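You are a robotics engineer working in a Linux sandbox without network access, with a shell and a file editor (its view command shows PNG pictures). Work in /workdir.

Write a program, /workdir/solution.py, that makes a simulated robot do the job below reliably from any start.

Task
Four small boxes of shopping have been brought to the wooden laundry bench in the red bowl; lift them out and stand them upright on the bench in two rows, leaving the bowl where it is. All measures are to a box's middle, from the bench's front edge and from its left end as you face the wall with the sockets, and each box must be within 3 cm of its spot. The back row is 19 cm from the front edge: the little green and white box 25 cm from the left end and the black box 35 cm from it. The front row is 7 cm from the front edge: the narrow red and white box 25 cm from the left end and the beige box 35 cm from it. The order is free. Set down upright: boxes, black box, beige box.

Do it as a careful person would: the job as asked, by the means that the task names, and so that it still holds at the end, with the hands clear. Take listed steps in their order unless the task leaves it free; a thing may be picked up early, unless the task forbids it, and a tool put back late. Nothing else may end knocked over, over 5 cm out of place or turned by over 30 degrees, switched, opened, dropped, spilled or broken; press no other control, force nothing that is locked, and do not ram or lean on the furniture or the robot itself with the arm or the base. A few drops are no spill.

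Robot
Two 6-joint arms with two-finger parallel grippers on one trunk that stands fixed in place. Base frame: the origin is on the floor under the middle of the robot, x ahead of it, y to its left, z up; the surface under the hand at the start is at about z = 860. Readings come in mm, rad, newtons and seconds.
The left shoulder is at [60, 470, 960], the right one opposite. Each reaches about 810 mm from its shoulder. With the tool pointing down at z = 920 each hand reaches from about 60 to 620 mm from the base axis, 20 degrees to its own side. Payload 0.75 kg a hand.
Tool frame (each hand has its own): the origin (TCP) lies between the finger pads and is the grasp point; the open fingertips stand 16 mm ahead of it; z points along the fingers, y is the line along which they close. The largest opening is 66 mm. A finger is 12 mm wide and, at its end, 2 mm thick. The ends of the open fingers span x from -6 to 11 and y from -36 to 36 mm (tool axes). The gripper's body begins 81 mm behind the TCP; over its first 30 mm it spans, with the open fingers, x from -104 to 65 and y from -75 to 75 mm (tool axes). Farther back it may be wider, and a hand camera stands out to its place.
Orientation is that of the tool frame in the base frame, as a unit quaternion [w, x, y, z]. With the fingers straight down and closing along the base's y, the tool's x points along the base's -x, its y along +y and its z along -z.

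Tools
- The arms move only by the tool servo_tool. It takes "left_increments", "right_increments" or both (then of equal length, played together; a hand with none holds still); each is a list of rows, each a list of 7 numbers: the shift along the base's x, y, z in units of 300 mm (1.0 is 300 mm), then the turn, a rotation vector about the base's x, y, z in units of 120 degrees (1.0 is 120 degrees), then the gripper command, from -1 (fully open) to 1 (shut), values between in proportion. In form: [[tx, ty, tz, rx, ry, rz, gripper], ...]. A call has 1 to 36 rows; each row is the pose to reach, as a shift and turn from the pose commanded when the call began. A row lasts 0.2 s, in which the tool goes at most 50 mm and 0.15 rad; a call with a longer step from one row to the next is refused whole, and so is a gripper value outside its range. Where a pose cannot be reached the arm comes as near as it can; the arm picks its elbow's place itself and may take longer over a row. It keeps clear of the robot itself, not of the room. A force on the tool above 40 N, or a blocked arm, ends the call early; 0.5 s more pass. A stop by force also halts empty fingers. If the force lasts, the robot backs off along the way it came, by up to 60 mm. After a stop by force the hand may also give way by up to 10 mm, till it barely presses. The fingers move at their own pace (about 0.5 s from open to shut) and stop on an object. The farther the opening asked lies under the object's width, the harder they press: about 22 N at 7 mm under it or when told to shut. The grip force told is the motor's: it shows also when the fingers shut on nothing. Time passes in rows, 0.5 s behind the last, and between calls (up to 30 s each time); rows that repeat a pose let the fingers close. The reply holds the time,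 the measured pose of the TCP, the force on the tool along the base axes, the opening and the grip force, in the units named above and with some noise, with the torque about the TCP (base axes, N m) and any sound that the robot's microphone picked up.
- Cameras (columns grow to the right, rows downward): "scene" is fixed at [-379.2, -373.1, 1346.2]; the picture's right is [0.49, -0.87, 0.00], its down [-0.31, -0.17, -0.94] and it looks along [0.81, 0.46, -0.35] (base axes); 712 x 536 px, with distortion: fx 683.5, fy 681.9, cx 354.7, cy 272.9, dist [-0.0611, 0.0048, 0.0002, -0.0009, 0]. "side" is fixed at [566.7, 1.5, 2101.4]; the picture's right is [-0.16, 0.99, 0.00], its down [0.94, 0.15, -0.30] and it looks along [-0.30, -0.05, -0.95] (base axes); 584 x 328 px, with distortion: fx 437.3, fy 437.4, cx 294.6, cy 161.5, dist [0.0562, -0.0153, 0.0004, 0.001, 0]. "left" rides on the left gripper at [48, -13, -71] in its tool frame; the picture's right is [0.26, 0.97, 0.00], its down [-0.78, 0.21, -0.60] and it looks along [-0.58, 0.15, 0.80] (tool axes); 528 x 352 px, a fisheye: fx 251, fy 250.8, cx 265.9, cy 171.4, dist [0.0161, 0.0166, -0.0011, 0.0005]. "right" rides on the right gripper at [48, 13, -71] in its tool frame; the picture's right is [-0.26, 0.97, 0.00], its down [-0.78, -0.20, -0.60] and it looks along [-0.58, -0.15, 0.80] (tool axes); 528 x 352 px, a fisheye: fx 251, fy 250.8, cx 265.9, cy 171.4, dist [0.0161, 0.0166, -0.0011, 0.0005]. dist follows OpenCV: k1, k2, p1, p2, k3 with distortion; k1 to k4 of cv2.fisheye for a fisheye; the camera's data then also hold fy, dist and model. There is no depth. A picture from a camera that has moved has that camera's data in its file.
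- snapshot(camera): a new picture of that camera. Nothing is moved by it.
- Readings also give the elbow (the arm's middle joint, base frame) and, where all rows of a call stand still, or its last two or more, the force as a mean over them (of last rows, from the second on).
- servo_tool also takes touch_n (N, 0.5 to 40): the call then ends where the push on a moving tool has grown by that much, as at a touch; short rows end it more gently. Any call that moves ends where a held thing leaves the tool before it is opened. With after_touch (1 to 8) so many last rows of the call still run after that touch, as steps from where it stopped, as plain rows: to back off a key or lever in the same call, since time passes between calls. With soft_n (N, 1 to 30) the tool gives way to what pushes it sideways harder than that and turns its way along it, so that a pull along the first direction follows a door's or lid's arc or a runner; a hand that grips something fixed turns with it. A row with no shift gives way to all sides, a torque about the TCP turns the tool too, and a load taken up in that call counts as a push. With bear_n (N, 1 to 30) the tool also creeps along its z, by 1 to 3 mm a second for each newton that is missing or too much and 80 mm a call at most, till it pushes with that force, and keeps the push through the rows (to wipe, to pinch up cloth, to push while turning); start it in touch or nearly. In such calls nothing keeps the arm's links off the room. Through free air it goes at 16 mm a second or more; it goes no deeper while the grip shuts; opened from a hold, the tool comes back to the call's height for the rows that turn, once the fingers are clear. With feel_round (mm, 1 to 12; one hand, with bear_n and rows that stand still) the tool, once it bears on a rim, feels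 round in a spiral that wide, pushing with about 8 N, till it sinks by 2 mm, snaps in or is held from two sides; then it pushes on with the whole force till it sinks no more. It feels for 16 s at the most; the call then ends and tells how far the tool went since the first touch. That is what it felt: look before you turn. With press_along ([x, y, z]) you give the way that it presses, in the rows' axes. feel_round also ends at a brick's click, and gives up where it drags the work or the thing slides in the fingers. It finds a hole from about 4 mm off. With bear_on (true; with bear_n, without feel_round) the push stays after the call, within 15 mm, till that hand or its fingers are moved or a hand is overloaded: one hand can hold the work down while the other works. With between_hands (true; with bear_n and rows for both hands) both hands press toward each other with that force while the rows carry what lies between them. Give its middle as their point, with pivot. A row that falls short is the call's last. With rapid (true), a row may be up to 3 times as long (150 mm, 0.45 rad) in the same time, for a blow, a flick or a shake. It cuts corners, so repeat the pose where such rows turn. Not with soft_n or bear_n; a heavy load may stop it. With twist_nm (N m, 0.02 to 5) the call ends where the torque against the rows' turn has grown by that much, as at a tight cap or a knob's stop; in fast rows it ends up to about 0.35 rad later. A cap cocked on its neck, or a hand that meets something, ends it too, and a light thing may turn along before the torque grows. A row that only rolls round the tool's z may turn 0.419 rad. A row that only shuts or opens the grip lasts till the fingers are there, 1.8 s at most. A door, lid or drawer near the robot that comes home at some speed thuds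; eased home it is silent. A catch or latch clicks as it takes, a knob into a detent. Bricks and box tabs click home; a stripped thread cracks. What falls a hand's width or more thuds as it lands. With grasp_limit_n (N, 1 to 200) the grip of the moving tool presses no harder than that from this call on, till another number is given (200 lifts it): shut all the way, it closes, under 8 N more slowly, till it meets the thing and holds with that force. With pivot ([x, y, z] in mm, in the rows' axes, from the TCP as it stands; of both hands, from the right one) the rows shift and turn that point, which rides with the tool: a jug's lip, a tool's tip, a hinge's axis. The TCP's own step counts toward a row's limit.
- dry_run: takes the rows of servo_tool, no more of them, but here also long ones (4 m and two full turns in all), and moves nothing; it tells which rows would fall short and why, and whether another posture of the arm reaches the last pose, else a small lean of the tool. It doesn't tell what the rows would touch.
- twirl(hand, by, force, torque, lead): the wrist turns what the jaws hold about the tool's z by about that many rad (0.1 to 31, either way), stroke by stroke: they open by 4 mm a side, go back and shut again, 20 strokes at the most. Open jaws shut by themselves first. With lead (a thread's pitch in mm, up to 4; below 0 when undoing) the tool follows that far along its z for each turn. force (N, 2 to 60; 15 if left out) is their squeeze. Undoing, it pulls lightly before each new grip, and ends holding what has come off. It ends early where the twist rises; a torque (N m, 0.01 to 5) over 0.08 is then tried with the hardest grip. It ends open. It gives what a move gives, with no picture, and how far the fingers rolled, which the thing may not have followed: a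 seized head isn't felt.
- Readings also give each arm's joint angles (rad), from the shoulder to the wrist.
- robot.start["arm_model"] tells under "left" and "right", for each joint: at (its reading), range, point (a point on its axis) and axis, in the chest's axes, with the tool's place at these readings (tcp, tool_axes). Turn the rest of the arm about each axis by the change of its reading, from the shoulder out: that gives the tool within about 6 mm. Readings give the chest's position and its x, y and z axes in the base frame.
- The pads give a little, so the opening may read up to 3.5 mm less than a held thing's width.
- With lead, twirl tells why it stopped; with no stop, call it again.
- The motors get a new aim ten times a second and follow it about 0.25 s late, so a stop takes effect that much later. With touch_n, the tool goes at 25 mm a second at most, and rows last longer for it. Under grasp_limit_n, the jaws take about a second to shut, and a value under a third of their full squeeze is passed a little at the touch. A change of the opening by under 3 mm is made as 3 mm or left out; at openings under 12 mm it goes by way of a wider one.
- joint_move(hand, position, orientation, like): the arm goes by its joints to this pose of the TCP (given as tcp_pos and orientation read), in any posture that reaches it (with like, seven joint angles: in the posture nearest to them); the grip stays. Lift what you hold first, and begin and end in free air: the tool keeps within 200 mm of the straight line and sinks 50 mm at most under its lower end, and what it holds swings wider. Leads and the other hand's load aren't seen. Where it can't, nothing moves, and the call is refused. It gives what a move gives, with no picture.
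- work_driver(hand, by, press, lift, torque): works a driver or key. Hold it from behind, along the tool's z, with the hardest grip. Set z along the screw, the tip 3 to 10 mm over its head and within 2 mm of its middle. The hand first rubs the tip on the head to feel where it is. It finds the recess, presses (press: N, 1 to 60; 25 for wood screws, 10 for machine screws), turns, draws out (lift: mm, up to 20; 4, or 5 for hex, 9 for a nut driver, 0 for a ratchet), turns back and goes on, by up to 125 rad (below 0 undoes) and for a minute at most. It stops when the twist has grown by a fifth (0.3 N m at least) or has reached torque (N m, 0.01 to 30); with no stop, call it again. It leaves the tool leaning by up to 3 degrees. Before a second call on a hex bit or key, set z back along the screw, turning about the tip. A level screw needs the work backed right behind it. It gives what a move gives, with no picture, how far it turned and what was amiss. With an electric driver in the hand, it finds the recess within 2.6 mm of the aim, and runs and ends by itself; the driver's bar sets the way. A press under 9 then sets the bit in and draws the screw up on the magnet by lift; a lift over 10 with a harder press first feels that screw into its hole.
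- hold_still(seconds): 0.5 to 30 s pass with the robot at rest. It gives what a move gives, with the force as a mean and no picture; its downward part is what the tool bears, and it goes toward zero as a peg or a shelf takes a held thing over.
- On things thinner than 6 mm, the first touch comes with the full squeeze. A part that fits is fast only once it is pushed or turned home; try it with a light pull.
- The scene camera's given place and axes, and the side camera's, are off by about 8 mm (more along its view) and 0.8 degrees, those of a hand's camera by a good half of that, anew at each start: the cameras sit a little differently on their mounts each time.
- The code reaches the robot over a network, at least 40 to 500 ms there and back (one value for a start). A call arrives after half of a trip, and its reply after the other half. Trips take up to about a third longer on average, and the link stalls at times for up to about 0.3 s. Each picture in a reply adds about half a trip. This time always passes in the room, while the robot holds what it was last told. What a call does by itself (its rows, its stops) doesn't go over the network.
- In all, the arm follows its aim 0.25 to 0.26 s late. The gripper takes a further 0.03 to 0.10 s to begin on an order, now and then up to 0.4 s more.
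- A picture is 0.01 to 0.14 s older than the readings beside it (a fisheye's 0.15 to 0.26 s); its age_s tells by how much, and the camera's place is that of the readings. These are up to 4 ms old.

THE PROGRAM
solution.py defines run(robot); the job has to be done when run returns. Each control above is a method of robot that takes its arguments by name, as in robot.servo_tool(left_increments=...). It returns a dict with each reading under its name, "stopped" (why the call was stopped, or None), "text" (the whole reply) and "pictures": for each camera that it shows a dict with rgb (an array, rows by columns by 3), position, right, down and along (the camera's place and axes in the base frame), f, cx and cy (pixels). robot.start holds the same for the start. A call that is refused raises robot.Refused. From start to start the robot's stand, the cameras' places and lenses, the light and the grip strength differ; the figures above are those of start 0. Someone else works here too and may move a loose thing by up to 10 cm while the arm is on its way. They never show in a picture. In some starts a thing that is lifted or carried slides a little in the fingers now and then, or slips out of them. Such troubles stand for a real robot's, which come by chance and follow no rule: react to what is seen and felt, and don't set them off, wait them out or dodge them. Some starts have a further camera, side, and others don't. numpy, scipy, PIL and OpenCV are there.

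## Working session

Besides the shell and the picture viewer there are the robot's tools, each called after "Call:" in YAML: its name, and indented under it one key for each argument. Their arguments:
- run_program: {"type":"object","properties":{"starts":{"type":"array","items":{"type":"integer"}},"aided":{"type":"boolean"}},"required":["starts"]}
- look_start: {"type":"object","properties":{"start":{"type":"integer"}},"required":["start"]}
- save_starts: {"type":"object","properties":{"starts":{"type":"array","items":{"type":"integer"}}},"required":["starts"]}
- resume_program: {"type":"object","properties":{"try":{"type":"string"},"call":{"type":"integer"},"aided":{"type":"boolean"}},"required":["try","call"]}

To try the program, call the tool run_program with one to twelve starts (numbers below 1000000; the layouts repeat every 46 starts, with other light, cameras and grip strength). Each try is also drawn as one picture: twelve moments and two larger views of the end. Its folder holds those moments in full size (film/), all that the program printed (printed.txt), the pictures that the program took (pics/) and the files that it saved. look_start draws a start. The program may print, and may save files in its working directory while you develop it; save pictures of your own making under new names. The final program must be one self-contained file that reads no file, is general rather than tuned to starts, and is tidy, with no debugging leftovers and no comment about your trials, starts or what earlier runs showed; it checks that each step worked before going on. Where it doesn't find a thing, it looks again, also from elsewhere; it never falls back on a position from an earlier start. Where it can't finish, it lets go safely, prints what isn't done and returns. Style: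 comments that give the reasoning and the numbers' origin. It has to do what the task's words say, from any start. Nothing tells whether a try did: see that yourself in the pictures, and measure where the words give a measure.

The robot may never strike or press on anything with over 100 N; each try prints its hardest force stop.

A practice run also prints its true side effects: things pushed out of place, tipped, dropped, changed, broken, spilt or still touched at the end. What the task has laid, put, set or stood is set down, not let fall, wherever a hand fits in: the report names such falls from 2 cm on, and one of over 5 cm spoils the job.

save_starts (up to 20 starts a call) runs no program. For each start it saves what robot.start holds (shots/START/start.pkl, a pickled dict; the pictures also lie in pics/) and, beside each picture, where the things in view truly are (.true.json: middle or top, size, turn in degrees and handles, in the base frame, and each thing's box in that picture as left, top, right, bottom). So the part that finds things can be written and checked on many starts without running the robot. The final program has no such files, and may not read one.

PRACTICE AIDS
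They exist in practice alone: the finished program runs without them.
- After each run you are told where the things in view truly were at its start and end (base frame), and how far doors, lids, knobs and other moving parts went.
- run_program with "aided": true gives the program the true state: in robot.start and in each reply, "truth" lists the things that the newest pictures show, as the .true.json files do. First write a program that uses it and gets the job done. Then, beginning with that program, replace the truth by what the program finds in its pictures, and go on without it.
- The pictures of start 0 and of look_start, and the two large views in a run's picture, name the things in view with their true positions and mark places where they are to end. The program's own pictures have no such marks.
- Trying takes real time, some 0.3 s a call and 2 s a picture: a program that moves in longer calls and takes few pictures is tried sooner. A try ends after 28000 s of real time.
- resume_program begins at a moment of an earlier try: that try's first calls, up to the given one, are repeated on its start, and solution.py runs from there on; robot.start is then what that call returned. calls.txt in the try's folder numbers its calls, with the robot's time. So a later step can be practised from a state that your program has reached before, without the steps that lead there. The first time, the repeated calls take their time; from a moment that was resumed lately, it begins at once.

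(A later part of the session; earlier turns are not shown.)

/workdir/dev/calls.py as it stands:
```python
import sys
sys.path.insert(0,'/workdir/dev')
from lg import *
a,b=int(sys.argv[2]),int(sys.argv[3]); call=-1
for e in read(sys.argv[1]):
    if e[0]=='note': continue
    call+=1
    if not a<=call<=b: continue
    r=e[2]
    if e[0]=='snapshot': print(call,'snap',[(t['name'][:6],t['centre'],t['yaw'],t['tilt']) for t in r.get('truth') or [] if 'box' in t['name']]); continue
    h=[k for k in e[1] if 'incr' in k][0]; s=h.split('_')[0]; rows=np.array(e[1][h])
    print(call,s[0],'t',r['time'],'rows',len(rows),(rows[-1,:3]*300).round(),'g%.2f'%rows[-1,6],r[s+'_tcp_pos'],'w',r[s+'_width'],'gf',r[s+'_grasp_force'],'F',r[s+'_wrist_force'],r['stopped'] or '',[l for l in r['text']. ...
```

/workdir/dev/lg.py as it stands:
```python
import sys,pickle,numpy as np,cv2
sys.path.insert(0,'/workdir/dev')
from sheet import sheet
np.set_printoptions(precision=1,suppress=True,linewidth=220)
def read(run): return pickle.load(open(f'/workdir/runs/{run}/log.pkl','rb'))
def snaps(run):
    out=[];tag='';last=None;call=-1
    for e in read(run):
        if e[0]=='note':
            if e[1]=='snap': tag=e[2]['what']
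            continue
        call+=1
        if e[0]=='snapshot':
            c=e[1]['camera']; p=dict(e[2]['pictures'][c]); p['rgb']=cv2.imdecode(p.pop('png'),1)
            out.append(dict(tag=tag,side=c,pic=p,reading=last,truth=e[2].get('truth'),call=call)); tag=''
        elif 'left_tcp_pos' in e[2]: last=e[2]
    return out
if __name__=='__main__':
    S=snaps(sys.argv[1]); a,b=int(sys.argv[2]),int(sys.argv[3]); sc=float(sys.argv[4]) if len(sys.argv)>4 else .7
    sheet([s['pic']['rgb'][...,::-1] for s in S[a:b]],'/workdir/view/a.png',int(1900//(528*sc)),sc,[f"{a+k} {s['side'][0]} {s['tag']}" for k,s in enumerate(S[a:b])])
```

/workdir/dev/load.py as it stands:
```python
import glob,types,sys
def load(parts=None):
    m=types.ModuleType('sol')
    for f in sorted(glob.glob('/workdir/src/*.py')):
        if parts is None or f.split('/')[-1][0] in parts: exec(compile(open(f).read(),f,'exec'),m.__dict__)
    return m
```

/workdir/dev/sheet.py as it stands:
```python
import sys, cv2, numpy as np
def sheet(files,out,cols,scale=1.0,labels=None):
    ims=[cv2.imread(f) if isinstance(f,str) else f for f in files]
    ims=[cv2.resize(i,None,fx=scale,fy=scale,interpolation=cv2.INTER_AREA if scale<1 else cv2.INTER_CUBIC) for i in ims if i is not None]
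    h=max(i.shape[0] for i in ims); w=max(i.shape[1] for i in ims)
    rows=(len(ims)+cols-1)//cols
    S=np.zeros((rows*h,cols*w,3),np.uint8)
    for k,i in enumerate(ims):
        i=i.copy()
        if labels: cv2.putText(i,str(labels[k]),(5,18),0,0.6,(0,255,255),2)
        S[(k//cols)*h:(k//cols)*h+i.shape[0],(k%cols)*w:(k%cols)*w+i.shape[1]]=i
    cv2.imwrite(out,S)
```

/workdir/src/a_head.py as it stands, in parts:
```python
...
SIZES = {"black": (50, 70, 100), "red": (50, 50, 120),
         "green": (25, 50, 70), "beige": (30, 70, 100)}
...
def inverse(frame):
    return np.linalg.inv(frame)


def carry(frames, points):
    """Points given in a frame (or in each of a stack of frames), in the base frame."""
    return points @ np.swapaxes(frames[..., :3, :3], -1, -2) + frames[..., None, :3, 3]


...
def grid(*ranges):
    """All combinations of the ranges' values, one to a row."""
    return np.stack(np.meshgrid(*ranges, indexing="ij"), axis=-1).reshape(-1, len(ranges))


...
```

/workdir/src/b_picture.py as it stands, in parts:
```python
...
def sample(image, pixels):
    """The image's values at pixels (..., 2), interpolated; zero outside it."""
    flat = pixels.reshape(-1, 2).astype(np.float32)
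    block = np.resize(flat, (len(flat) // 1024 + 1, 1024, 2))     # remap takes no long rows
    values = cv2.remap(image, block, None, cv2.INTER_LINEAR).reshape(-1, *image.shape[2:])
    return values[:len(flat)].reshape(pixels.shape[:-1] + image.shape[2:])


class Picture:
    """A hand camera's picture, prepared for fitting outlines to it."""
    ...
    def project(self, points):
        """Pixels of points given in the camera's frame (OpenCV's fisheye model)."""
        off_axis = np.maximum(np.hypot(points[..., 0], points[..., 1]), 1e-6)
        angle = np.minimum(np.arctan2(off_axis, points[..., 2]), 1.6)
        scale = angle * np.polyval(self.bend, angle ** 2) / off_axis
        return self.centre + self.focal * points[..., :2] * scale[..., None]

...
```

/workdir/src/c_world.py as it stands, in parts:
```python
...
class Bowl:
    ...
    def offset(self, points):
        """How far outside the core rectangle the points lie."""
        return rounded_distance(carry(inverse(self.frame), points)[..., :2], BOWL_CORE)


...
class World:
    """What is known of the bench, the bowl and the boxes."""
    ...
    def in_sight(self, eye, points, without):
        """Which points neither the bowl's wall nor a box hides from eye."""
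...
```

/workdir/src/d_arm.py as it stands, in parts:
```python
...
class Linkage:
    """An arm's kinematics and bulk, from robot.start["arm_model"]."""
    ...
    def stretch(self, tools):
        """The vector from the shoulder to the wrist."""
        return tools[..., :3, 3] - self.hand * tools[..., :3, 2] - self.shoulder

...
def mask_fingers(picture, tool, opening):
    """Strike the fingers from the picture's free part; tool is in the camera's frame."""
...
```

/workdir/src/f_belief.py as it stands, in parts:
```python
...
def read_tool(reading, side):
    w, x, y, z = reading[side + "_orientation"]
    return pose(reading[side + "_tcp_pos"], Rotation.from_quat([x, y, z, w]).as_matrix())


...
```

```bash
cd /workdir; python3 dev/show.py 008_start31 p 44-53 1.1; python3 dev/calls.py 008_start31 145 182 | cut -c1-220; python3 dev/show.py 008_start31 slht | sed -n '/green right/,/beige right/p' | head -60
```

```text
145 r t 306.4 rows 21 [-129.  117.    1.] g1.00 [275.5, 60.7, 1102.4] w 24.1 gf 10.1 F [-4.5, -27.3, -12.0]  ["right joints allow a turn about the tool's z of: [1.92, -4.014]"]
146 r t 311.2 rows 20 [ -27.   23. -163.] g1.00 [247.7, 83.2, 934.4] w 24.1 gf 9.7 F [0.8, 13.5, 4.4]  ["right joints allow a turn about the tool's z of: [1.571, -4.538]"]
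147 snap [('laces ', [268.0, 183.0, 920.0], -90.0, 0), ('floss ', [246.0, 83.0, 932.0], 179.0, 9), ('black ', [386.0, 82.0, 910.0], -90.0, 0), ('plaste', [315.0, -150.0, 914.0], -90.0, 0)]
148 r t 313.0 rows 3 [-0.  1. -9.] g1.00 [249.9, 81.6, 906.8] w 24.1 gf 10.4 F [4.3, 34.1, -2.6]  ["right joints allow a turn about the tool's z of: [1.396, -4.538]"]
149 r t 314.3 rows 3 [-2.  2.  9.] g1.00 [247.7, 84.0, 914.8] w 24.1 gf 9.7 F [3.0, 26.6, -3.3]  ["right joints allow a turn about the tool's z of: [1.396, -4.538]"]
150 r t 315.7 rows 3 [-0. -0. -7.] g1.00 [246.7, 83.0, 907.9] w 24.1 gf 9.5 F [4.3, 33.7, -1.4]  ["right joints allow a turn about the tool's z of: [1.396, -4.538]"]
151 r t 317.0 rows 3 [ 1.  1. -7.] g1.00 [247.5, 84.1, 909.4] w 24.1 gf 9.8 F [-0.4, -12.4, -4.5]  ["right joints allow a turn about the tool's z of: [1.396, -4.538]"]
152 r t 318.4 rows 3 [ 0. -0. -9.] g1.00 [247.6, 85.6, 909.6] w 24.1 gf 9.5 F [1.0, 13.6, 1.9]  ["right joints allow a turn about the tool's z of: [1.396, -4.538]"]
153 r t 320.7 rows 7 [0. 0. 0.] g-0.58 [247.6, 84.9, 907.2] w 52.1 gf 0.0 F [1.2, 16.8, 2.0]  ["right joints allow a turn about the tool's z of: [1.396, -4.538]"]
154 r t 323.3 rows 9 [-50.  -1.  48.] g-0.58 [199.2, 86.0, 963.6] w 52.1 gf 0.1 F [0.3, -28.4, -5.0]  ["right joints allow a turn about the tool's z of: [1.396, -4.538]"]
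155 snap [('laces ', [268.0, 183.0, 920.0], -90.0, 0), ('floss ', [255.0, 84.0, 895.0], -179.0, 0), ('black ', [386.0, 82.0, 910.0], -90.0, 0), ('plaste', [315.0, -150.0, 914.0], -90.0, 0)]
156 r t 330.3 rows 26 [ 109. -503.  137.] g-0.58 [307.7, -416.4, 1103.3] w 52.1 gf 0.0 F [-2.7, 0.7, -8.1]  ["right joints allow a turn about the tool's z of: [2.793, -3.142]"]
157 l t 334.5 rows 17 [-112. -348.  -37.] g-0.55 [201.2, 80.6, 1062.7] w 51.0 gf 0.1 F [1.5, 15.4, -6.6]  ["left joints allow a turn about the tool's z of: [4.712, -1.222]"]
158 snap [('laces ', [268.0, 183.0, 920.0], -90.0, 0), ('floss ', [255.0, 84.0, 895.0], -179.0, 0), ('black ', [386.0, 82.0, 910.0], -90.0, 0), ('plaste', [315.0, -150.0, 914.0], -90.0, 0)]
159 l t 338.8 rows 12 [   1.    1. -112.] g-0.55 [201.4, 79.9, 957.8] w 51.0 gf 0.0 F [-0.2, -3.4, 6.2]  ["left joints allow a turn about the tool's z of: [4.887, -1.047]"]
160 snap [('laces ', [268.0, 183.0, 920.0], -90.0, 0), ('floss ', [255.0, 84.0, 895.0], -179.0, 0), ('black ', [386.0, 82.0, 910.0], -90.0, 0), ('plaste', [315.0, -150.0, 914.0], -90.0, 0)]
161 l t 341.1 rows 4 [  9.  -2. -13.] g-0.55 [208.2, 77.5, 944.6] w 51.0 gf 0.0 F [-2.2, -3.1, 6.1]  ["left joints allow a turn about the tool's z of: [4.887, -1.047]"]
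162 l t 342.6 rows 4 [10.  1. -8.] g-0.55 [219.0, 79.3, 936.3] w 51.0 gf 0.0 F [-2.9, -1.3, 5.5]  ["left joints allow a turn about the tool's z of: [4.887, -1.047]"]
163 snap [('laces ', [268.0, 183.0, 920.0], -90.0, 0), ('floss ', [255.0, 84.0, 895.0], -179.0, 0), ('black ', [386.0, 82.0, 910.0], -90.0, 0), ('plaste', [315.0, -150.0, 914.0], -90.0, 0)]
164 l t 344.9 rows 4 [ 11.  -1. -12.] g-0.55 [230.2, 77.7, 925.5] w 51.0 gf 0.0 F [-1.4, -2.4, 5.6]  ["left joints allow a turn about the tool's z of: [5.061, -1.047]"]
165 l t 346.4 rows 4 [ 13.   1. -13.] g-0.55 [242.7, 78.7, 910.4] w 51.0 gf 0.1 F [-0.6, -3.0, 5.3]  ["left joints allow a turn about the tool's z of: [5.061, -1.047]"]
166 l t 348.0 rows 4 [ 13.  -0. -11.] g-0.55 [254.8, 77.9, 900.1] w 51.0 gf 0.1 F [-0.7, -4.4, 6.1]  ["left joints allow a turn about the tool's z of: [5.061, -1.047]"]
167 snap [('laces ', [268.0, 183.0, 920.0], -90.0, 0), ('floss ', [255.0, 84.0, 895.0], -179.0, 0), ('black ', [386.0, 82.0, 910.0], -90.0, 0), ('plaste', [315.0, -150.0, 914.0], -90.0, 0)]
168 l t 352.8 rows 7 [0. 0. 0.] g1.00 [255.5, 78.7, 898.2] w 24.1 gf 9.4 F [0.4, 0.5, 4.3]  ["left joints allow a turn about the tool's z of: [5.061, -1.047]"]
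169 l t 356.9 rows 17 [  1.   2. 175.] g1.00 [257.0, 78.5, 1054.5] w 24.1 gf 10.0 F [0.1, 1.6, -10.4]  ["left joints allow a turn about the tool's z of: [4.538, -1.396]"]
170 snap [('laces ', [268.0, 183.0, 920.0], -90.0, 0), ('floss ', [255.0, 85.0, 1020.0], 177.0, 42), ('black ', [386.0, 82.0, 910.0], -90.0, 0), ('plaste', [315.0, -150.0, 914.0], -90.0, 0)]
171 l t 362.2 rows 20 [102.  78.  -4.] g1.00 [357.3, 159.7, 1064.9] w 23.9 gf 10.1 F [-13.2, 7.8, -8.1]  ["left joints allow a turn about the tool's z of: [2.094, -3.84]"]
172 l t 366.8 rows 19 [  26.   22. -138.] g1.00 [385.6, 181.0, 934.8] w 23.9 gf 9.6 F [3.6, -1.1, 7.3]  ["left joints allow a turn about the tool's z of: [1.222, -4.712]"]
173 snap [('laces ', [268.0, 183.0, 920.0], -90.0, 0), ('floss ', [388.0, 183.0, 902.0], 90.0, 48), ('black ', [386.0, 82.0, 910.0], -90.0, 0), ('plaste', [315.0, -150.0, 914.0], -90.0, 0)]
174 l t 368.6 rows 3 [-1.  1. -7.] g1.00 [385.7, 178.1, 933.2] w 24.1 gf 10.6 F [8.1, -2.1, 12.6]  ["left joints allow a turn about the tool's z of: [1.222, -4.712]"]
175 l t 370.1 rows 4 [ -1.   4. -15.] g1.00 [385.3, 180.6, 923.6] w 24.4 gf 10.4 F [3.2, -1.9, 14.5]  ["left joints allow a turn about the tool's z of: [1.222, -4.712]"]
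176 l t 371.7 rows 4 [ -1.   1. -13.] g1.00 [385.4, 182.4, 910.2] w 24.4 gf 10.7 F [2.7, -1.1, 15.8]  ["left joints allow a turn about the tool's z of: [1.222, -4.887]"]
177 l t 373.1 rows 3 [-1. -0. -7.] g1.00 [385.2, 183.5, 903.0] w 24.4 gf 10.4 F [5.3, 0.1, 15.3]  ["left joints allow a turn about the tool's z of: [1.222, -4.887]"]
178 l t 375.4 rows 7 [0. 0. 0.] g-0.59 [382.0, 186.6, 891.6] w 52.3 gf 0.0 F [1.3, -0.4, 5.1]  ["left joints allow a turn about the tool's z of: [1.222, -4.887]"]
179 l t 378.0 rows 9 [ 2. 53. 58.] g-0.59 [377.9, 239.7, 934.0] w 52.3 gf 0.1 F [-1.8, -1.2, -9.9]  ["left joints allow a turn about the tool's z of: [1.222, -4.712]"]
180 snap [('laces ', [268.0, 183.0, 920.0], -90.0, 0), ('floss ', [388.0, 209.0, 885.0], 138.0, 90), ('black ', [386.0, 82.0, 910.0], -90.0, 0), ('plaste', [315.0, -150.0, 914.0], -90.0, 0)]
181 l t 384.8 rows 24 [-74. 187. 154.] g-0.59 [310.1, 424.4, 1095.4] w 52.3 gf 0.1 F [-1.1, -0.4, -9.9]  ["left joints allow a turn about the tool's z of: [3.142, -2.793]"]
182 r t 388.1 rows 13 [ 35. 263.  26.] g-0.58 [345.1, -156.1, 1130.0] w 52.1 gf 0.3 F [-15.8, -16.0, -15.7]  ["right joints allow a turn about the tool's z of: [2.443, -3.491]"]
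[129] t=266 green right room 13 [403. -62. 904.] y90 l30 -> [245.  83. 900.] y-2 l30
  #40 r check_way<reach_for: bowl[ 358. -151.] bench[201. 435.] green[-2. -2.] 
  #41 r check_way<reach_for: green[-2. -2.] 
      step reach_for miss [ 0.7  0.4 -0.3  0.3 -0.2 -0.2] dz -0.1 lead [ 0.  2. -8. -1.  1. -0.]
      step reach_for miss [ 5.2  2.2  3.  -0.8  0.6  0.3] dz -5.2 lead [ 2.  5. -3. -0.  0. -0.]
  #42 r check_way<reach_for: green[-2. -2.] 
      step reach_for miss [-0.3  0.4 -0.6  0.1 -0.1  0.4] dz 0.7 lead [ 3.  5. -3. -0.  0.  0.]
      step reach_for miss [ 0.7 -0.3  0.6 -0.1  0.2 -0.1] dz -0.9 lead [ 3.  5. -2.  0.  0. -0.]
      step reach_for miss [-2.9 -0.5 -0.4  0.5 -0.4 -0.3] dz 1.8 lead [ 2.  3. -4. -0.  1. -0.]
  #43 r reach_for<move: ?green:59,q0.82,l0.1,d1
  #44 hand w24.1 change [-1.6 -0.5  5.3 -0.2  7.2  0.7] tilt 8 err [-3.  4. -4.] truetilt 1
  #45 hand w24.1 change [-0.9 -0.2  1.7  0.   2.7  0.2] tilt 3 err [-1. -2. -7.] truetilt 9
      step set_down miss [10.6 -2.  16.   1.5  0.1 -0.6] dz -19.0 lead [-0.  3. 23.  4.  0.  0.]
      step set_down miss [ 0.6  0.1  0.8  0.3 -0.  -0.1] dz -1.0 lead [-0.  3. 24.  4.  0.  1.]
      step set_down miss [ 0.6 -0.8 -0.7 -0.2  0.2 -0.3] dz 0.1 lead [ 1.  4. 24.  4.  0.  0.]
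      step set_down miss [-5.4  0.2 -6.7 -0.4 -0.2  0.8] dz 8.6 lead [ 1.  4. 15.  4.  0.  1.]
      step set_down miss [-5.6  1.7 -6.8 -0.9 -0.2  0.7] dz 8.8 lead [1. 2. 6. 2. 1. 0.]
  #46 r set_down<move: bench[201. 435.] red[-5. -1.] green[-7. -2.] ?black:61,q0.62,l0.1,d1
[155] t=323 green left room 21 [248.  82. 900.] y0 l45 -> [383. 179. 900.] y-92 l45
  #47 l check_way<reach_for: bench[202. 434.] black[-6. -5.] red[-4. -1.] green[-7. -2.] ?beige:24,q0.29,l0.8,d1 Sbeige:27,q0.59,l0.9,d0
  #48 l check_way<reach_for: bench[202. 434.] red[-4. -1.] green[-6. -2.] ?black:59,q0.49,l0.1,d0
      step reach_for miss [ 1.8 -0.7 -0.9  0.3  0.1 -0.2] dz -0.6 lead [ 2. -1. -4.  1. -0.  1.]
      step reach_for miss [-0.1  1.   0.6 -0.5  0.1 -0.2] dz -0.4 lead [ 1. -2. -4.  0. -0.  0.]
  #49 l check_way<reach_for: bench[202. 434.] red[-4. -1.] green[-6. -2.] ?black:28,q0.55,l0.1,d0
      step reach_for miss [-0.4 -0.6 -0.6  0.  -0.1  0.2] dz 0.7 lead [ 1. -2. -5.  0. -0.  0.]
      step reach_for miss [ 1.1  0.3  1.1  0.1 -0.2  0.1] dz -1.6 lead [ 1. -2. -3.  0.  0.  0.]
      step reach_for miss [-0.3 -0.7 -0.9  0.2  0.1 -0.1] dz 0.8 lead [ 2. -1. -4.  0. -0.  1.]
  #50 l reach_for<move: red[-4. -1.] green[-6. -2.] 
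  #51 hand w24.1 change [0. 0. 0. 0. 0. 0.] tilt 3 err [-5. -4. 29.] truetilt 42
  #52 hand w23.9 change [ 5.7  0.6  9.4  0.3 -0.5  0.7] tilt 0 err [-3. -6. 22.] truetilt 48
      step set_down miss [-6.2  0.9 -1.1 -0.  -1.1  0. ] dz 5.1 lead [ -1.   2. -10.   1.  -0.   0.]
      step set_down miss [-4.7  0.7 -3.  -0.4 -0.6  0.5] dz 5.4 lead [ -2.   3. -16.   2.   0.   0.]
      step set_down miss [ 0.4  0.9 -0.3 -0.2  0.1  0.1] dz -0.1 lead [ -3.   3. -16.   2.   0.   0.]
      step set_down miss [ 1.3  0.9 -0.9 -0.4  0.1  0.2] dz -0.3 lead [ -4.   1. -15.   1.   1.   0.]
  #53 l set_down<move: red[-4. -1.] ?bowl:35,q0.25,l0.8,d2 ?black:55,q0.78,l0.1,d1 ?green:63,q0.28,l0.1,d1
  #54 r look_at<find_boxes: bowl[ 359. -152.] black[-5. -5.] red[-4. -1.] beige[-3. -2.] ?beige:28,q0.13,l0.3,d0
  #55 l look_at<find_boxes: bench[201. 433.] black[-5. -5.] red[-4. -0.] ?beige:23,q0.31,l0.5,d1
  #56 l look_at<find_boxes: bowl[ 360. -152.] bench[201. 434.] black[-3. -3.] red[-3. -0.] beige[-5. -3.] 
  #57 l look_at<find_boxes: bench[202. 434.] red[-2. -0.] 
  #58 r look_at<find_boxes: bowl[ 360. -152.] bench[202. 434.] black[-3. -3.] beige[-3. -3.] 
  #59 l look_at<find_boxes: bowl[ 360. -152.] bench[202. 434.] black[-3. -3.] red[-2. -0.] beige[-3. -3.] 
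  #60 l look_at<find_boxes: bowl[ 361. -152.] bench[201. 434.] black[-2. -3.] beige[-3. -3.] 
  #61 l look_at<find_boxes: bench[201. 435.] black[-2. -3.] beige[-3. -3.] ?red:35,q0.39,l0.5,d0
  #62 r look_at<find_boxes: bowl[ 361. -152.] beige[-2. -2.] 
  #63 l look_at<find_boxes: bench[201. 435.] black[-2. -3.] red[-2.  0.] 
  #64 l look_at<find_boxes: bench[201. 435.] black[-2. -3.] red[-1.  0.] 
[208] t=448 beige right room 14 [ 313. -152.  952.] y89 l15 -> [264.  84. 948.] y59 l15
```

View /workdir/view/a.png

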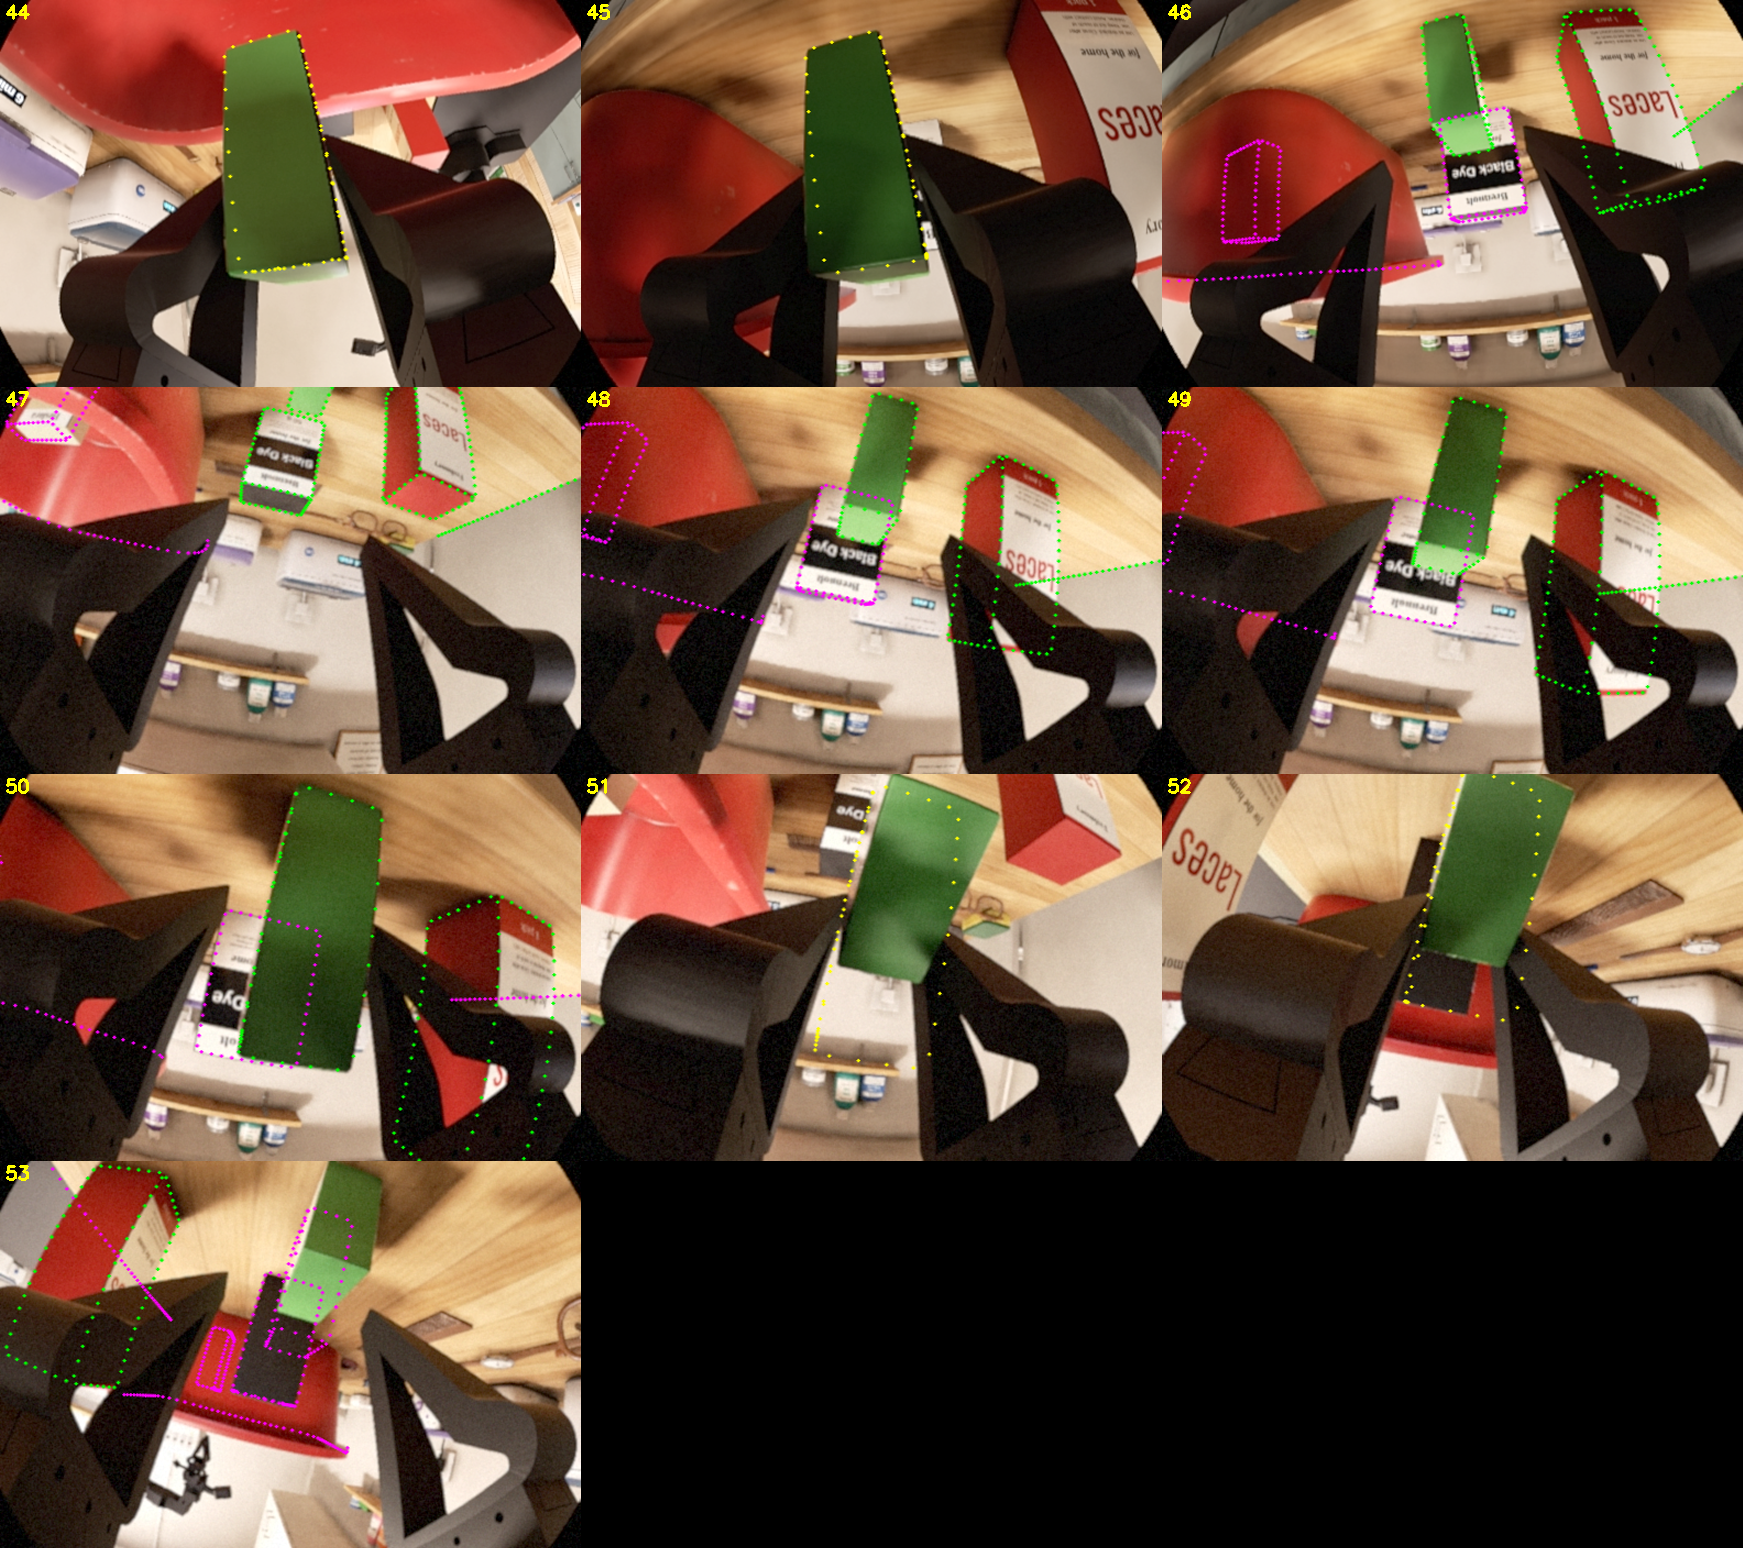

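```bash
cd /workdir; cat dev/load.py dev/lg.py dev/plantest.py; cat > dev/forces.py <<'E'
import sys,glob
sys.path.insert(0,'/workdir/dev')
from load import *
from lg import *
S=load('abcdef')
R=[]
for run in sys.argv[1:]:
    L=read(run); st=L[0][2]; lk={s:S.Linkage(s,st) for s in('left','right')}
    for e in L:
        if e[0]=='servo_tool':
            s=[k for k in e[1] if 'incr' in k][0].split('_')[0]
            T=S.read_tool(e[2],s); l=lk[s]
            R.append((l.upper+l.fore-np.linalg.norm(l.stretch(T)),np.linalg.norm(e[2][s+'_wrist_force'])))
R=np.array(R)
for a,b in zip([0,10,15,20,25,30,40,60,100],[10,15,20,25,30,40,60,100,400]):
    m=(R[:,0]>=a)&(R[:,0]<b)
    if m.any(): print(a,b,m.sum(),np.percentile(R[m,1],[50,90,100]).round())
E
python3 dev/forces.py 006_start30 008_start3{1,2,3,4,5,6}; for r in 006_start30 008_start3{2,3,4,5,6}; do echo $r; python3 dev/show.py $r th | cut -c1-110| awk '/hand/{ if ($0 ~ /truetilt ([4-9]|[1-9][0-9])$/) print; next} {print}'; done
```

```text
import glob,types,sys
def load(parts=None):
    m=types.ModuleType('sol')
    for f in sorted(glob.glob('/workdir/src/*.py')):
        if parts is None or f.split('/')[-1][0] in parts: exec(compile(open(f).read(),f,'exec'),m.__dict__)
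    return m
import sys,pickle,numpy as np,cv2
sys.path.insert(0,'/workdir/dev')
from sheet import sheet
np.set_printoptions(precision=1,suppress=True,linewidth=220)
def read(run): return pickle.load(open(f'/workdir/runs/{run}/log.pkl','rb'))
def snaps(run):
    out=[];tag='';last=None;call=-1
    for e in read(run):
        if e[0]=='note':
            if e[1]=='snap': tag=e[2]['what']
            continue
        call+=1
        if e[0]=='snapshot':
            c=e[1]['camera']; p=dict(e[2]['pictures'][c]); p['rgb']=cv2.imdecode(p.pop('png'),1)
            out.append(dict(tag=tag,side=c,pic=p,reading=last,truth=e[2].get('truth'),call=call)); tag=''
        elif 'left_tcp_pos' in e[2]: last=e[2]
    return out
if __name__=='__main__':
    S=snaps(sys.argv[1]); a,b=int(sys.argv[2]),int(sys.argv[3]); sc=float(sys.argv[4]) if len(sys.argv)>4 else .7
    sheet([s['pic']['rgb'][...,::-1] for s in S[a:b]],'/workdir/view/a.png',int(1900//(528*sc)),sc,[f"{a+k} {s['side'][0]} {s['tag']}" for k,s in enumerate(S[a:b])])
import sys,pickle,time
sys.path.insert(0,'/workdir/dev')
from load import *
import numpy as np
S=load('abcde')
np.set_printoptions(precision=0,suppress=True,linewidth=200)
st=pickle.load(open('shots/0/start.pkl','rb'))
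L=[S.Linkage(h,st) for h in('left','right')]
def desc(T):
    y=T[:3,1]; yaw=np.degrees(np.arctan2(-y[0],y[1])); lean=np.degrees(np.arcsin(-T[2,0]))
    return f'{T[:3,3]} yaw {yaw:.0f} lean {lean:.0f}'
for d in (0,50,100):
    w=S.World(); w.bench.frame=S.pose((201,330+d,860)); w.bowl.frame=S.pose((360,-250+d,860)); B={b.name:b for b in w.boxes}
    for n,(x,y) in dict(red=(315,-160),green=(405,-160),black=(405,-250),beige=(315,-250)).items():
        b=B[n]; b.frame=S.pose((x,y+d,864+b.size[2]/2))
    print('d',d)
    for n in sys.argv[1].split(','):
        b=B[n]
        for k in range(3):
            t=time.time(); tr=S.plan(w,L,b)
            if tr is None: print('  ',n,'NONE'); b.frame=w.spots(b)[0]; break
            print('  ',n,tr.linkage.side,'room %.1f'%S.whole_room(w,b,b.frame,tr),desc(b.frame@tr.grip),'->',desc(tr.place@tr.grip),'op',tr.opening,'%.1fs'%(time.time()-t))
            b.frame=tr.place
            if np.linalg.norm(b.frame[:3,3]-w.spots(b)[0][:3,3])<1: break
0 10 5 [10. 34. 35.]
10 15 8 [30. 33. 34.]
15 20 18 [20. 30. 33.]
20 25 23 [27. 32. 38.]
25 30 27 [26. 35. 36.]
30 40 71 [22. 32. 35.]
40 60 141 [24. 30. 33.]
60 100 117 [15. 23. 27.]
100 400 539 [ 8. 17. 22.]
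006_start30
[18] t=38 black right room 19 [ 407. -251.  952.] y-90 l-5 -> [391. -22. 948.] y-91 l-5
[32] t=64 black right room 19 [ 407. -252.  952.] y-90 l-5 -> [392. -22. 948.] y-91 l-5
[46] t=85 black right room 19 [ 407. -252.  952.] y-90 l-5 -> [392. -23. 948.] y-91 l-5
[49] t=89 black right room 13 [ 394. -238.  952.] y-99 l-5 -> [392. -23. 948.] y-91 l-5
  #22 hand w48.6 change [ 3.2  0.2 -2.   0.   3.3 -0.1] tilt 3 err [ 3. -2. -1.] truetilt 5
[72] t=129 red right room 22 [ 318. -163.  962.] y91 l20 -> [273.  79. 958.] y90 l20
  #29 hand w48.9 change [-0.2 -0.   0.1  0.1 -0.1  0.2] tilt 4 err [ 5. -1.  1.] truetilt 4
[97] t=173 green right room 10 [ 408. -163.  922.] y90 l5 -> [317.   8. 918.] y150 l5
[120] t=214 green left room 13 [316.   8. 908.] y-31 l-0 -> [393.  77. 908.] y-90 l-0
[144] t=263 beige right room 22 [ 316. -253.  942.] y90 l-10 -> [272. -21. 938.] y90 l-10
  #50 hand w29.2 change [-1.1 -0.1 -0.1 -0.1 -1.  -0.1] tilt 3 err [ 5. -1. -0.] truetilt 5
008_start32
[18] t=41 black right room 22 [ 404. -199.  952.] y93 l15 -> [248.  67. 948.] y91 l15
[42] t=90 black left room 22 [246.  65. 930.] y-90 l15 -> [383.  27. 930.] y-90 l15
[66] t=135 red right room 22 [ 312. -110.  963.] y91 l30 -> [261. 131. 959.] y90 l30
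[91] t=185 green right room 11 [ 401. -109.  922.] y90 l15 -> [246.  46. 918.] y75 l15
[116] t=235 green left room 21 [245.  47. 918.] y74 l-5 -> [381. 131. 918.] y90 l-5
[140] t=284 beige right room 21 [ 312. -199.  952.] y-90 l-5 -> [262.  32. 948.] y-90 l-5
008_start33
[18] t=40 black right room 19 [ 407. -251.  952.] y-90 l-5 -> [391. -21. 948.] y-90 l-5
  #12 hand w48.6 change [-5.6 -0.3  2.3 -0.1 -6.4  0.9] tilt 6 err [ 1. -7. -4.] truetilt 7
  #13 hand w48.6 change [-0.  -0.  -0.4  0.  -0.1  0.1] tilt 2 err [ 0. -6. -3.] truetilt 4
[42] t=87 red right room 22 [ 317. -163.  954.] y91 l20 -> [272.  78. 950.] y90 l20
[67] t=134 green right room 15 [ 407. -162.  922.] y90 l35 -> [405. 115. 918.] y60 l35
[91] t=180 green left room 22 [405. 119. 909.] y-121 l10 -> [390.  80. 909.] y-90 l10
  #33 hand w23.9 change [-1.1  0.7 -1.8  0.5 -0.8  0.5] tilt 3 err [ 2.  1. -0.] truetilt 4
  #34 hand w23.9 change [-0.1 -0.1 -0.2  0.2  0.3  0.3] tilt 3 err [ 3.  1. -0.] truetilt 4
[115] t=223 beige right room 22 [ 316. -252.  952.] y-90 l5 -> [268. -18. 948.] y-90 l5
  #41 hand w29.1 change [-0.6  0.3 -0.4 -0.1 -0.4  0.1] tilt 4 err [ 0. -0.  1.] truetilt 5
008_start34
[18] t=39 black right room 20 [ 413. -153.  952.] y91 l25 -> [272. 109. 948.] y60 l25
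[42] t=82 black left room 22 [266. 113. 930.] y-120 l15 -> [397.  83. 930.] y-89 l15
[66] t=124 red right room 22 [320. -62. 972.] y91 l35 -> [254. 143. 968.] y89 l35
[81] t=159 red right room 22 [320. -62. 972.] y91 l35 -> [254. 142. 968.] y89 l35
[84] t=170 red right room 22 [310. -64. 954.] y92 l25 -> [254. 112. 950.] y74 l25
[107] t=212 red left room 22 [252. 113. 950.] y-107 l15 -> [270. 182. 950.] y-91 l15
[131] t=252 green right room 14 [408. -61. 904.] y90 l35 -> [251.  82. 900.] y-1 l35
  #46 hand w24.1 change [ 1.3 -0.   4.1  0.1 -0.6  0.1] tilt 2 err [ 1. -1. -2.] truetilt 5
[156] t=303 green left room 21 [251.  80. 900.] y-1 l45 -> [388. 179. 900.] y-91 l45
[181] t=353 beige right room 10 [ 306. -154.  952.] y-86 l-15 -> [267.  81. 948.] y-91 l-15
008_start35
[18] t=43 black right room 22 [ 402. -198.  952.] y91 l15 -> [250.  74. 948.] y89 l15
[42] t=93 black left room 22 [249.  69. 930.] y-91 l15 -> [382.  29. 930.] y-91 l15
[66] t=138 red right room 22 [ 310. -111.  954.] y91 l15 -> [245.  62. 950.] y120 l15
[90] t=195 red left room 22 [241.  61. 950.] y-151 l15 -> [260. 131. 950.] y-90 l15
  #35 hand w49.0 change [ 0.1  0.7 -0.1  0.3  0.   0.2] tilt 3 err [-6. -2. -1.] truetilt 5
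[115] t=245 green right room 11 [ 398. -111.  922.] y90 l15 -> [245.  46. 918.] y75 l15
[141] t=304 green left room 21 [244.  45. 918.] y73 l-5 -> [381. 130. 918.] y90 l-5
[165] t=354 beige right room 21 [ 308. -200.  952.] y-91 l-5 -> [261.  30. 948.] y-90 l-5
008_start36
[18] t=38 black right room 19 [ 406. -250.  952.] y-87 l-5 -> [388. -25. 948.] y-90 l-5
  #13 hand w48.8 change [-0.1 -0.  -0.4 -0.  -0.1  0. ] tilt 2 err [ 1. -5. -4.] truetilt 4
[42] t=81 red right room 22 [ 318. -163.  954.] y91 l20 -> [270.  73. 950.] y91 l20
[68] t=128 green right room 15 [ 407. -162.  922.] y90 l35 -> [405. 112. 918.] y60 l35
[92] t=174 green left room 22 [406. 115. 909.] y-121 l5 -> [391.  78. 909.] y-90 l5
[116] t=214 beige right room 22 [ 315. -251.  952.] y-90 l5 -> [269. -20. 948.] y-90 l5
```

```bash
cd /workdir; cat dev/sheet.py; cat > dev/faces.py <<'E'
import sys
sys.path.insert(0,'/workdir/dev')
from load import *
from lg import *
S=load('abcde')
best={}
for run in sys.argv[1:]:
    L=read(run)
    for i,e in enumerate(L[:-1]):
        if e[0]=='snapshot' and L[i+1][:2]==('note','look'):
            k=L[i+1][2]; P=None
            for n in k['seen']:
                if n not in S.SIZES: continue
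                F=S.inverse(k['camera'])@k['frames'][n]; sz=np.array(S.SIZES[n]); eye=S.inverse(F)[:3,3]
                sg=np.sign(eye[0]); d=eye-[sg*sz[0]/2,0,0]; q=abs(d[0])/np.linalg.norm(d)**2
                if P is None:
                    p=dict(list(e[2]['pictures'].values())[0]); p['rgb']=cv2.imdecode(p['png'],1); P=S.Picture(p); S.mask_fingers(P,S.inverse(k['mount']),60)
                z,y=np.meshgrid(np.linspace(.5,-.5,int(sz[2]*1.5)),np.linspace(-.5,.5,int(sz[1]*1.5)),indexing='ij')
                px=P.project(S.carry(F,np.c_[np.full(z.size,sg*.5),sg*y.ravel(),z.ravel()]*sz))
                if S.sample(P.free,px).mean()<.97: continue
                if q>best.get((n,run),(0,))[0]: best[n,run]=(q,S.sample(p['rgb'],px).reshape(*z.shape,3))
ims=[]
for key in sorted(best):
    im=np.zeros((185,110,3),np.uint8); f=best[key][1]; im[:f.shape[0],:f.shape[1]]=f[...,::-1]; ims.append(im)
cv2.imwrite('view/a.png',np.hstack(ims))
E
python3 dev/faces.py 008_start3{1,2,3,4}
```

```text
import sys, cv2, numpy as np
def sheet(files,out,cols,scale=1.0,labels=None):
    ims=[cv2.imread(f) if isinstance(f,str) else f for f in files]
    ims=[cv2.resize(i,None,fx=scale,fy=scale,interpolation=cv2.INTER_AREA if scale<1 else cv2.INTER_CUBIC) for i in ims if i is not None]
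    h=max(i.shape[0] for i in ims); w=max(i.shape[1] for i in ims)
    rows=(len(ims)+cols-1)//cols
    S=np.zeros((rows*h,cols*w,3),np.uint8)
    for k,i in enumerate(ims):
        i=i.copy()
        if labels: cv2.putText(i,str(labels[k]),(5,18),0,0.6,(0,255,255),2)
        S[(k//cols)*h:(k//cols)*h+i.shape[0],(k%cols)*w:(k%cols)*w+i.shape[1]]=i
    cv2.imwrite(out,S)
```

View /workdir/view/a.png

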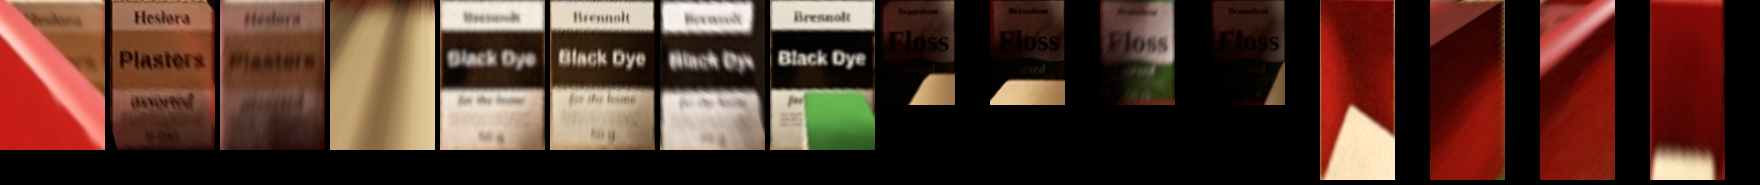

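```bash
cd /workdir; cat > dev/sidecol.py <<'E'
import sys
sys.path.insert(0,'/workdir/dev')
from load import *
from lg import *
S=load('abcde')
np.set_printoptions(precision=2)
D={}
for run in sys.argv[1:]:
    L=read(run); w=S.World(); last=None
    for i,e in enumerate(L[:-1]):
        if e[0]=='servo_tool': last=e[2]
        if e[0]=='snapshot' and L[i+1][0]=='note' and L[i+1][1] in('look','hand'):
            k=L[i+1][2]
            p=dict(list(e[2]['pictures'].values())[0]); p['rgb']=cv2.imdecode(p['png'],1); P=S.Picture(p); S.mask_fingers(P,S.inverse(k['mount']),last[k['side']+'_width'])
            if L[i+1][1]=='look':
                for t in w.things: t.frame=k['frames'][t.name]
                items=[(b,S.inverse(k['camera'])@b.frame,'look') for b in w.boxes if b.frame is not None and (b.name in k['seen'] or any(x[0]==b.name and x[2]>.55 and x[1]>30 for x in k['sight']))]
            else: items=[(b,S.inverse(k['mount'])@k['after'],'hand') for b in w.boxes if b.name==k['box']]
            for b,F,kind in items:
                eye=S.inverse(F)[:3,3]
                for ax in range(3):
                    n=np.eye(3)[ax]*np.sign(eye[ax]); g=S.grid((-.33,0,.33),(-.33,0,.33),[0]); pts=(np.roll(g,ax+1,axis=1)+n/2)*b.size
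                    c=(eye-n*b.size/2)@n/np.linalg.norm(eye-n*b.size/2)
                    if c<.25: continue
                    px=P.project(S.carry(F,pts)); ok=S.sample(P.free,px)>.99
                    if kind=='look': ok&=w.in_sight(k['camera'][:3,3],S.carry(b.frame,pts),b)
                    if ok.sum()<4: continue
                    r,gr,bl=np.median(S.sample(P.log,px)[ok],axis=0)
                    inb=kind=='look' and w.bowl.offset(b.frame[None,:3,3])[0]<60
                    D.setdefault((b.name,ax,'hand' if kind=='hand' else 'bowl' if inb else 'bench'),[]).append([r-gr,gr-bl,max(r,gr)])
for k in sorted(D):
    if k[1]==0 and k[0]!='red' and k[2]=='hand': continue
    a=np.array(D[k]); print(k,len(a),*[np.percentile(a[:,j],[3,50,97]) for j in range(3)])
E
python3 dev/sidecol.py 006_start30 008_start3{1,2,3,4,5,6}
```

```text
('beige', 0, 'bowl') 38 [0.18 0.49 0.55] [0.11 0.37 0.49] [4.55 4.79 5.45]
('beige', 1, 'bench') 10 [0.21 0.46 0.54] [0.36 0.48 0.55] [4.62 4.9  5.38]
('beige', 1, 'bowl') 20 [0.41 0.46 0.89] [0.28 0.36 0.38] [5.02 5.28 5.41]
('beige', 1, 'hand') 2 [0.16 0.2  0.24] [0.31 0.33 0.35] [5.49 5.5  5.51]
('beige', 2, 'bench') 28 [0.03 0.08 0.14] [0.11 0.16 0.26] [5.46 5.58 5.61]
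('beige', 2, 'bowl') 106 [0.   0.07 0.2 ] [0.09 0.17 0.32] [5.27 5.58 5.62]
('beige', 2, 'hand') 16 [0.13 0.19 0.26] [0.23 0.31 0.42] [4.84 5.24 5.52]
('black', 0, 'bench') 61 [0.06 0.11 0.24] [0.06 0.13 0.25] [4.87 5.38 5.53]
('black', 0, 'bowl') 4 [0.12 0.14 0.2 ] [0.05 0.11 0.12] [4.99 5.05 5.17]
('black', 1, 'bench') 56 [0.15 0.33 0.4 ] [0.07 0.3  0.42] [3.37 3.95 4.29]
('black', 1, 'bowl') 19 [0.5 0.8 0.9] [-0.01  0.02  0.05] [3.61 3.94 4.11]
('black', 1, 'hand') 16 [0.24 0.35 0.56] [0.07 0.3  0.44] [3.71 3.99 4.37]
('black', 2, 'bench') 104 [0.06 0.14 0.18] [0.01 0.09 0.14] [3.66 4.37 4.81]
('black', 2, 'bowl') 62 [0.06 0.14 0.2 ] [-0.    0.08  0.18] [3.71 4.18 4.78]
('black', 2, 'hand') 20 [0.05 0.11 0.18] [0.01 0.09 0.17] [3.31 4.21 4.75]
('green', 0, 'bench') 5 [0.04 0.05 0.08] [0.07 0.12 0.17] [5.38 5.4  5.43]
('green', 0, 'bowl') 41 [0.07 0.24 0.49] [0.08 0.16 0.42] [3.98 4.59 5.09]
('green', 1, 'bench') 23 [-0.52 -0.33 -0.14] [0.72 0.83 0.9 ] [4.04 4.44 4.85]
('green', 1, 'bowl') 63 [-0.23  0.06  0.32] [0.2  0.66 0.85] [3.56 4.   4.45]
('green', 1, 'hand') 24 [-0.52 -0.35 -0.04] [0.63 0.78 0.85] [3.94 4.52 5.02]
('green', 2, 'bench') 47 [-0.52 -0.44 -0.32] [0.44 0.63 0.76] [4.72 5.24 5.42]
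('green', 2, 'bowl') 86 [-0.5  -0.41 -0.05] [0.62 0.73 0.82] [3.84 4.93 5.28]
('green', 2, 'hand') 16 [-0.51 -0.35 -0.18] [0.33 0.56 0.74] [3.9  4.78 5.13]
('red', 0, 'bench') 25 [0.1  0.19 1.39] [0.12 0.27 0.35] [4.68 5.25 5.43]
('red', 0, 'bowl') 13 [0.39 1.5  1.56] [0.03 0.09 0.31] [4.72 4.81 5.01]
('red', 0, 'hand') 2 [1.18 1.3  1.43] [0.16 0.17 0.18] [4.51 4.83 5.15]
('red', 1, 'bench') 52 [0.11 1.21 1.47] [0.13 0.34 0.44] [4.69 5.08 5.37]
('red', 1, 'bowl') 33 [1.34 1.5  1.64] [0.01 0.08 0.17] [4.47 4.77 5.1 ]
('red', 1, 'hand') 18 [0.19 1.41 1.56] [0.12 0.25 0.39] [5.01 5.21 5.37]
('red', 2, 'bench') 76 [0.39 0.89 1.15] [-0.01  0.12  0.16] [5.21 5.48 5.61]
('red', 2, 'bowl') 58 [0.77 0.92 1.07] [-0.02  0.09  0.2 ] [5.11 5.5  5.62]
('red', 2, 'hand') 14 [0.5  0.78 1.1 ] [-0.04  0.09  0.13] [4.88 5.32 5.47]
```

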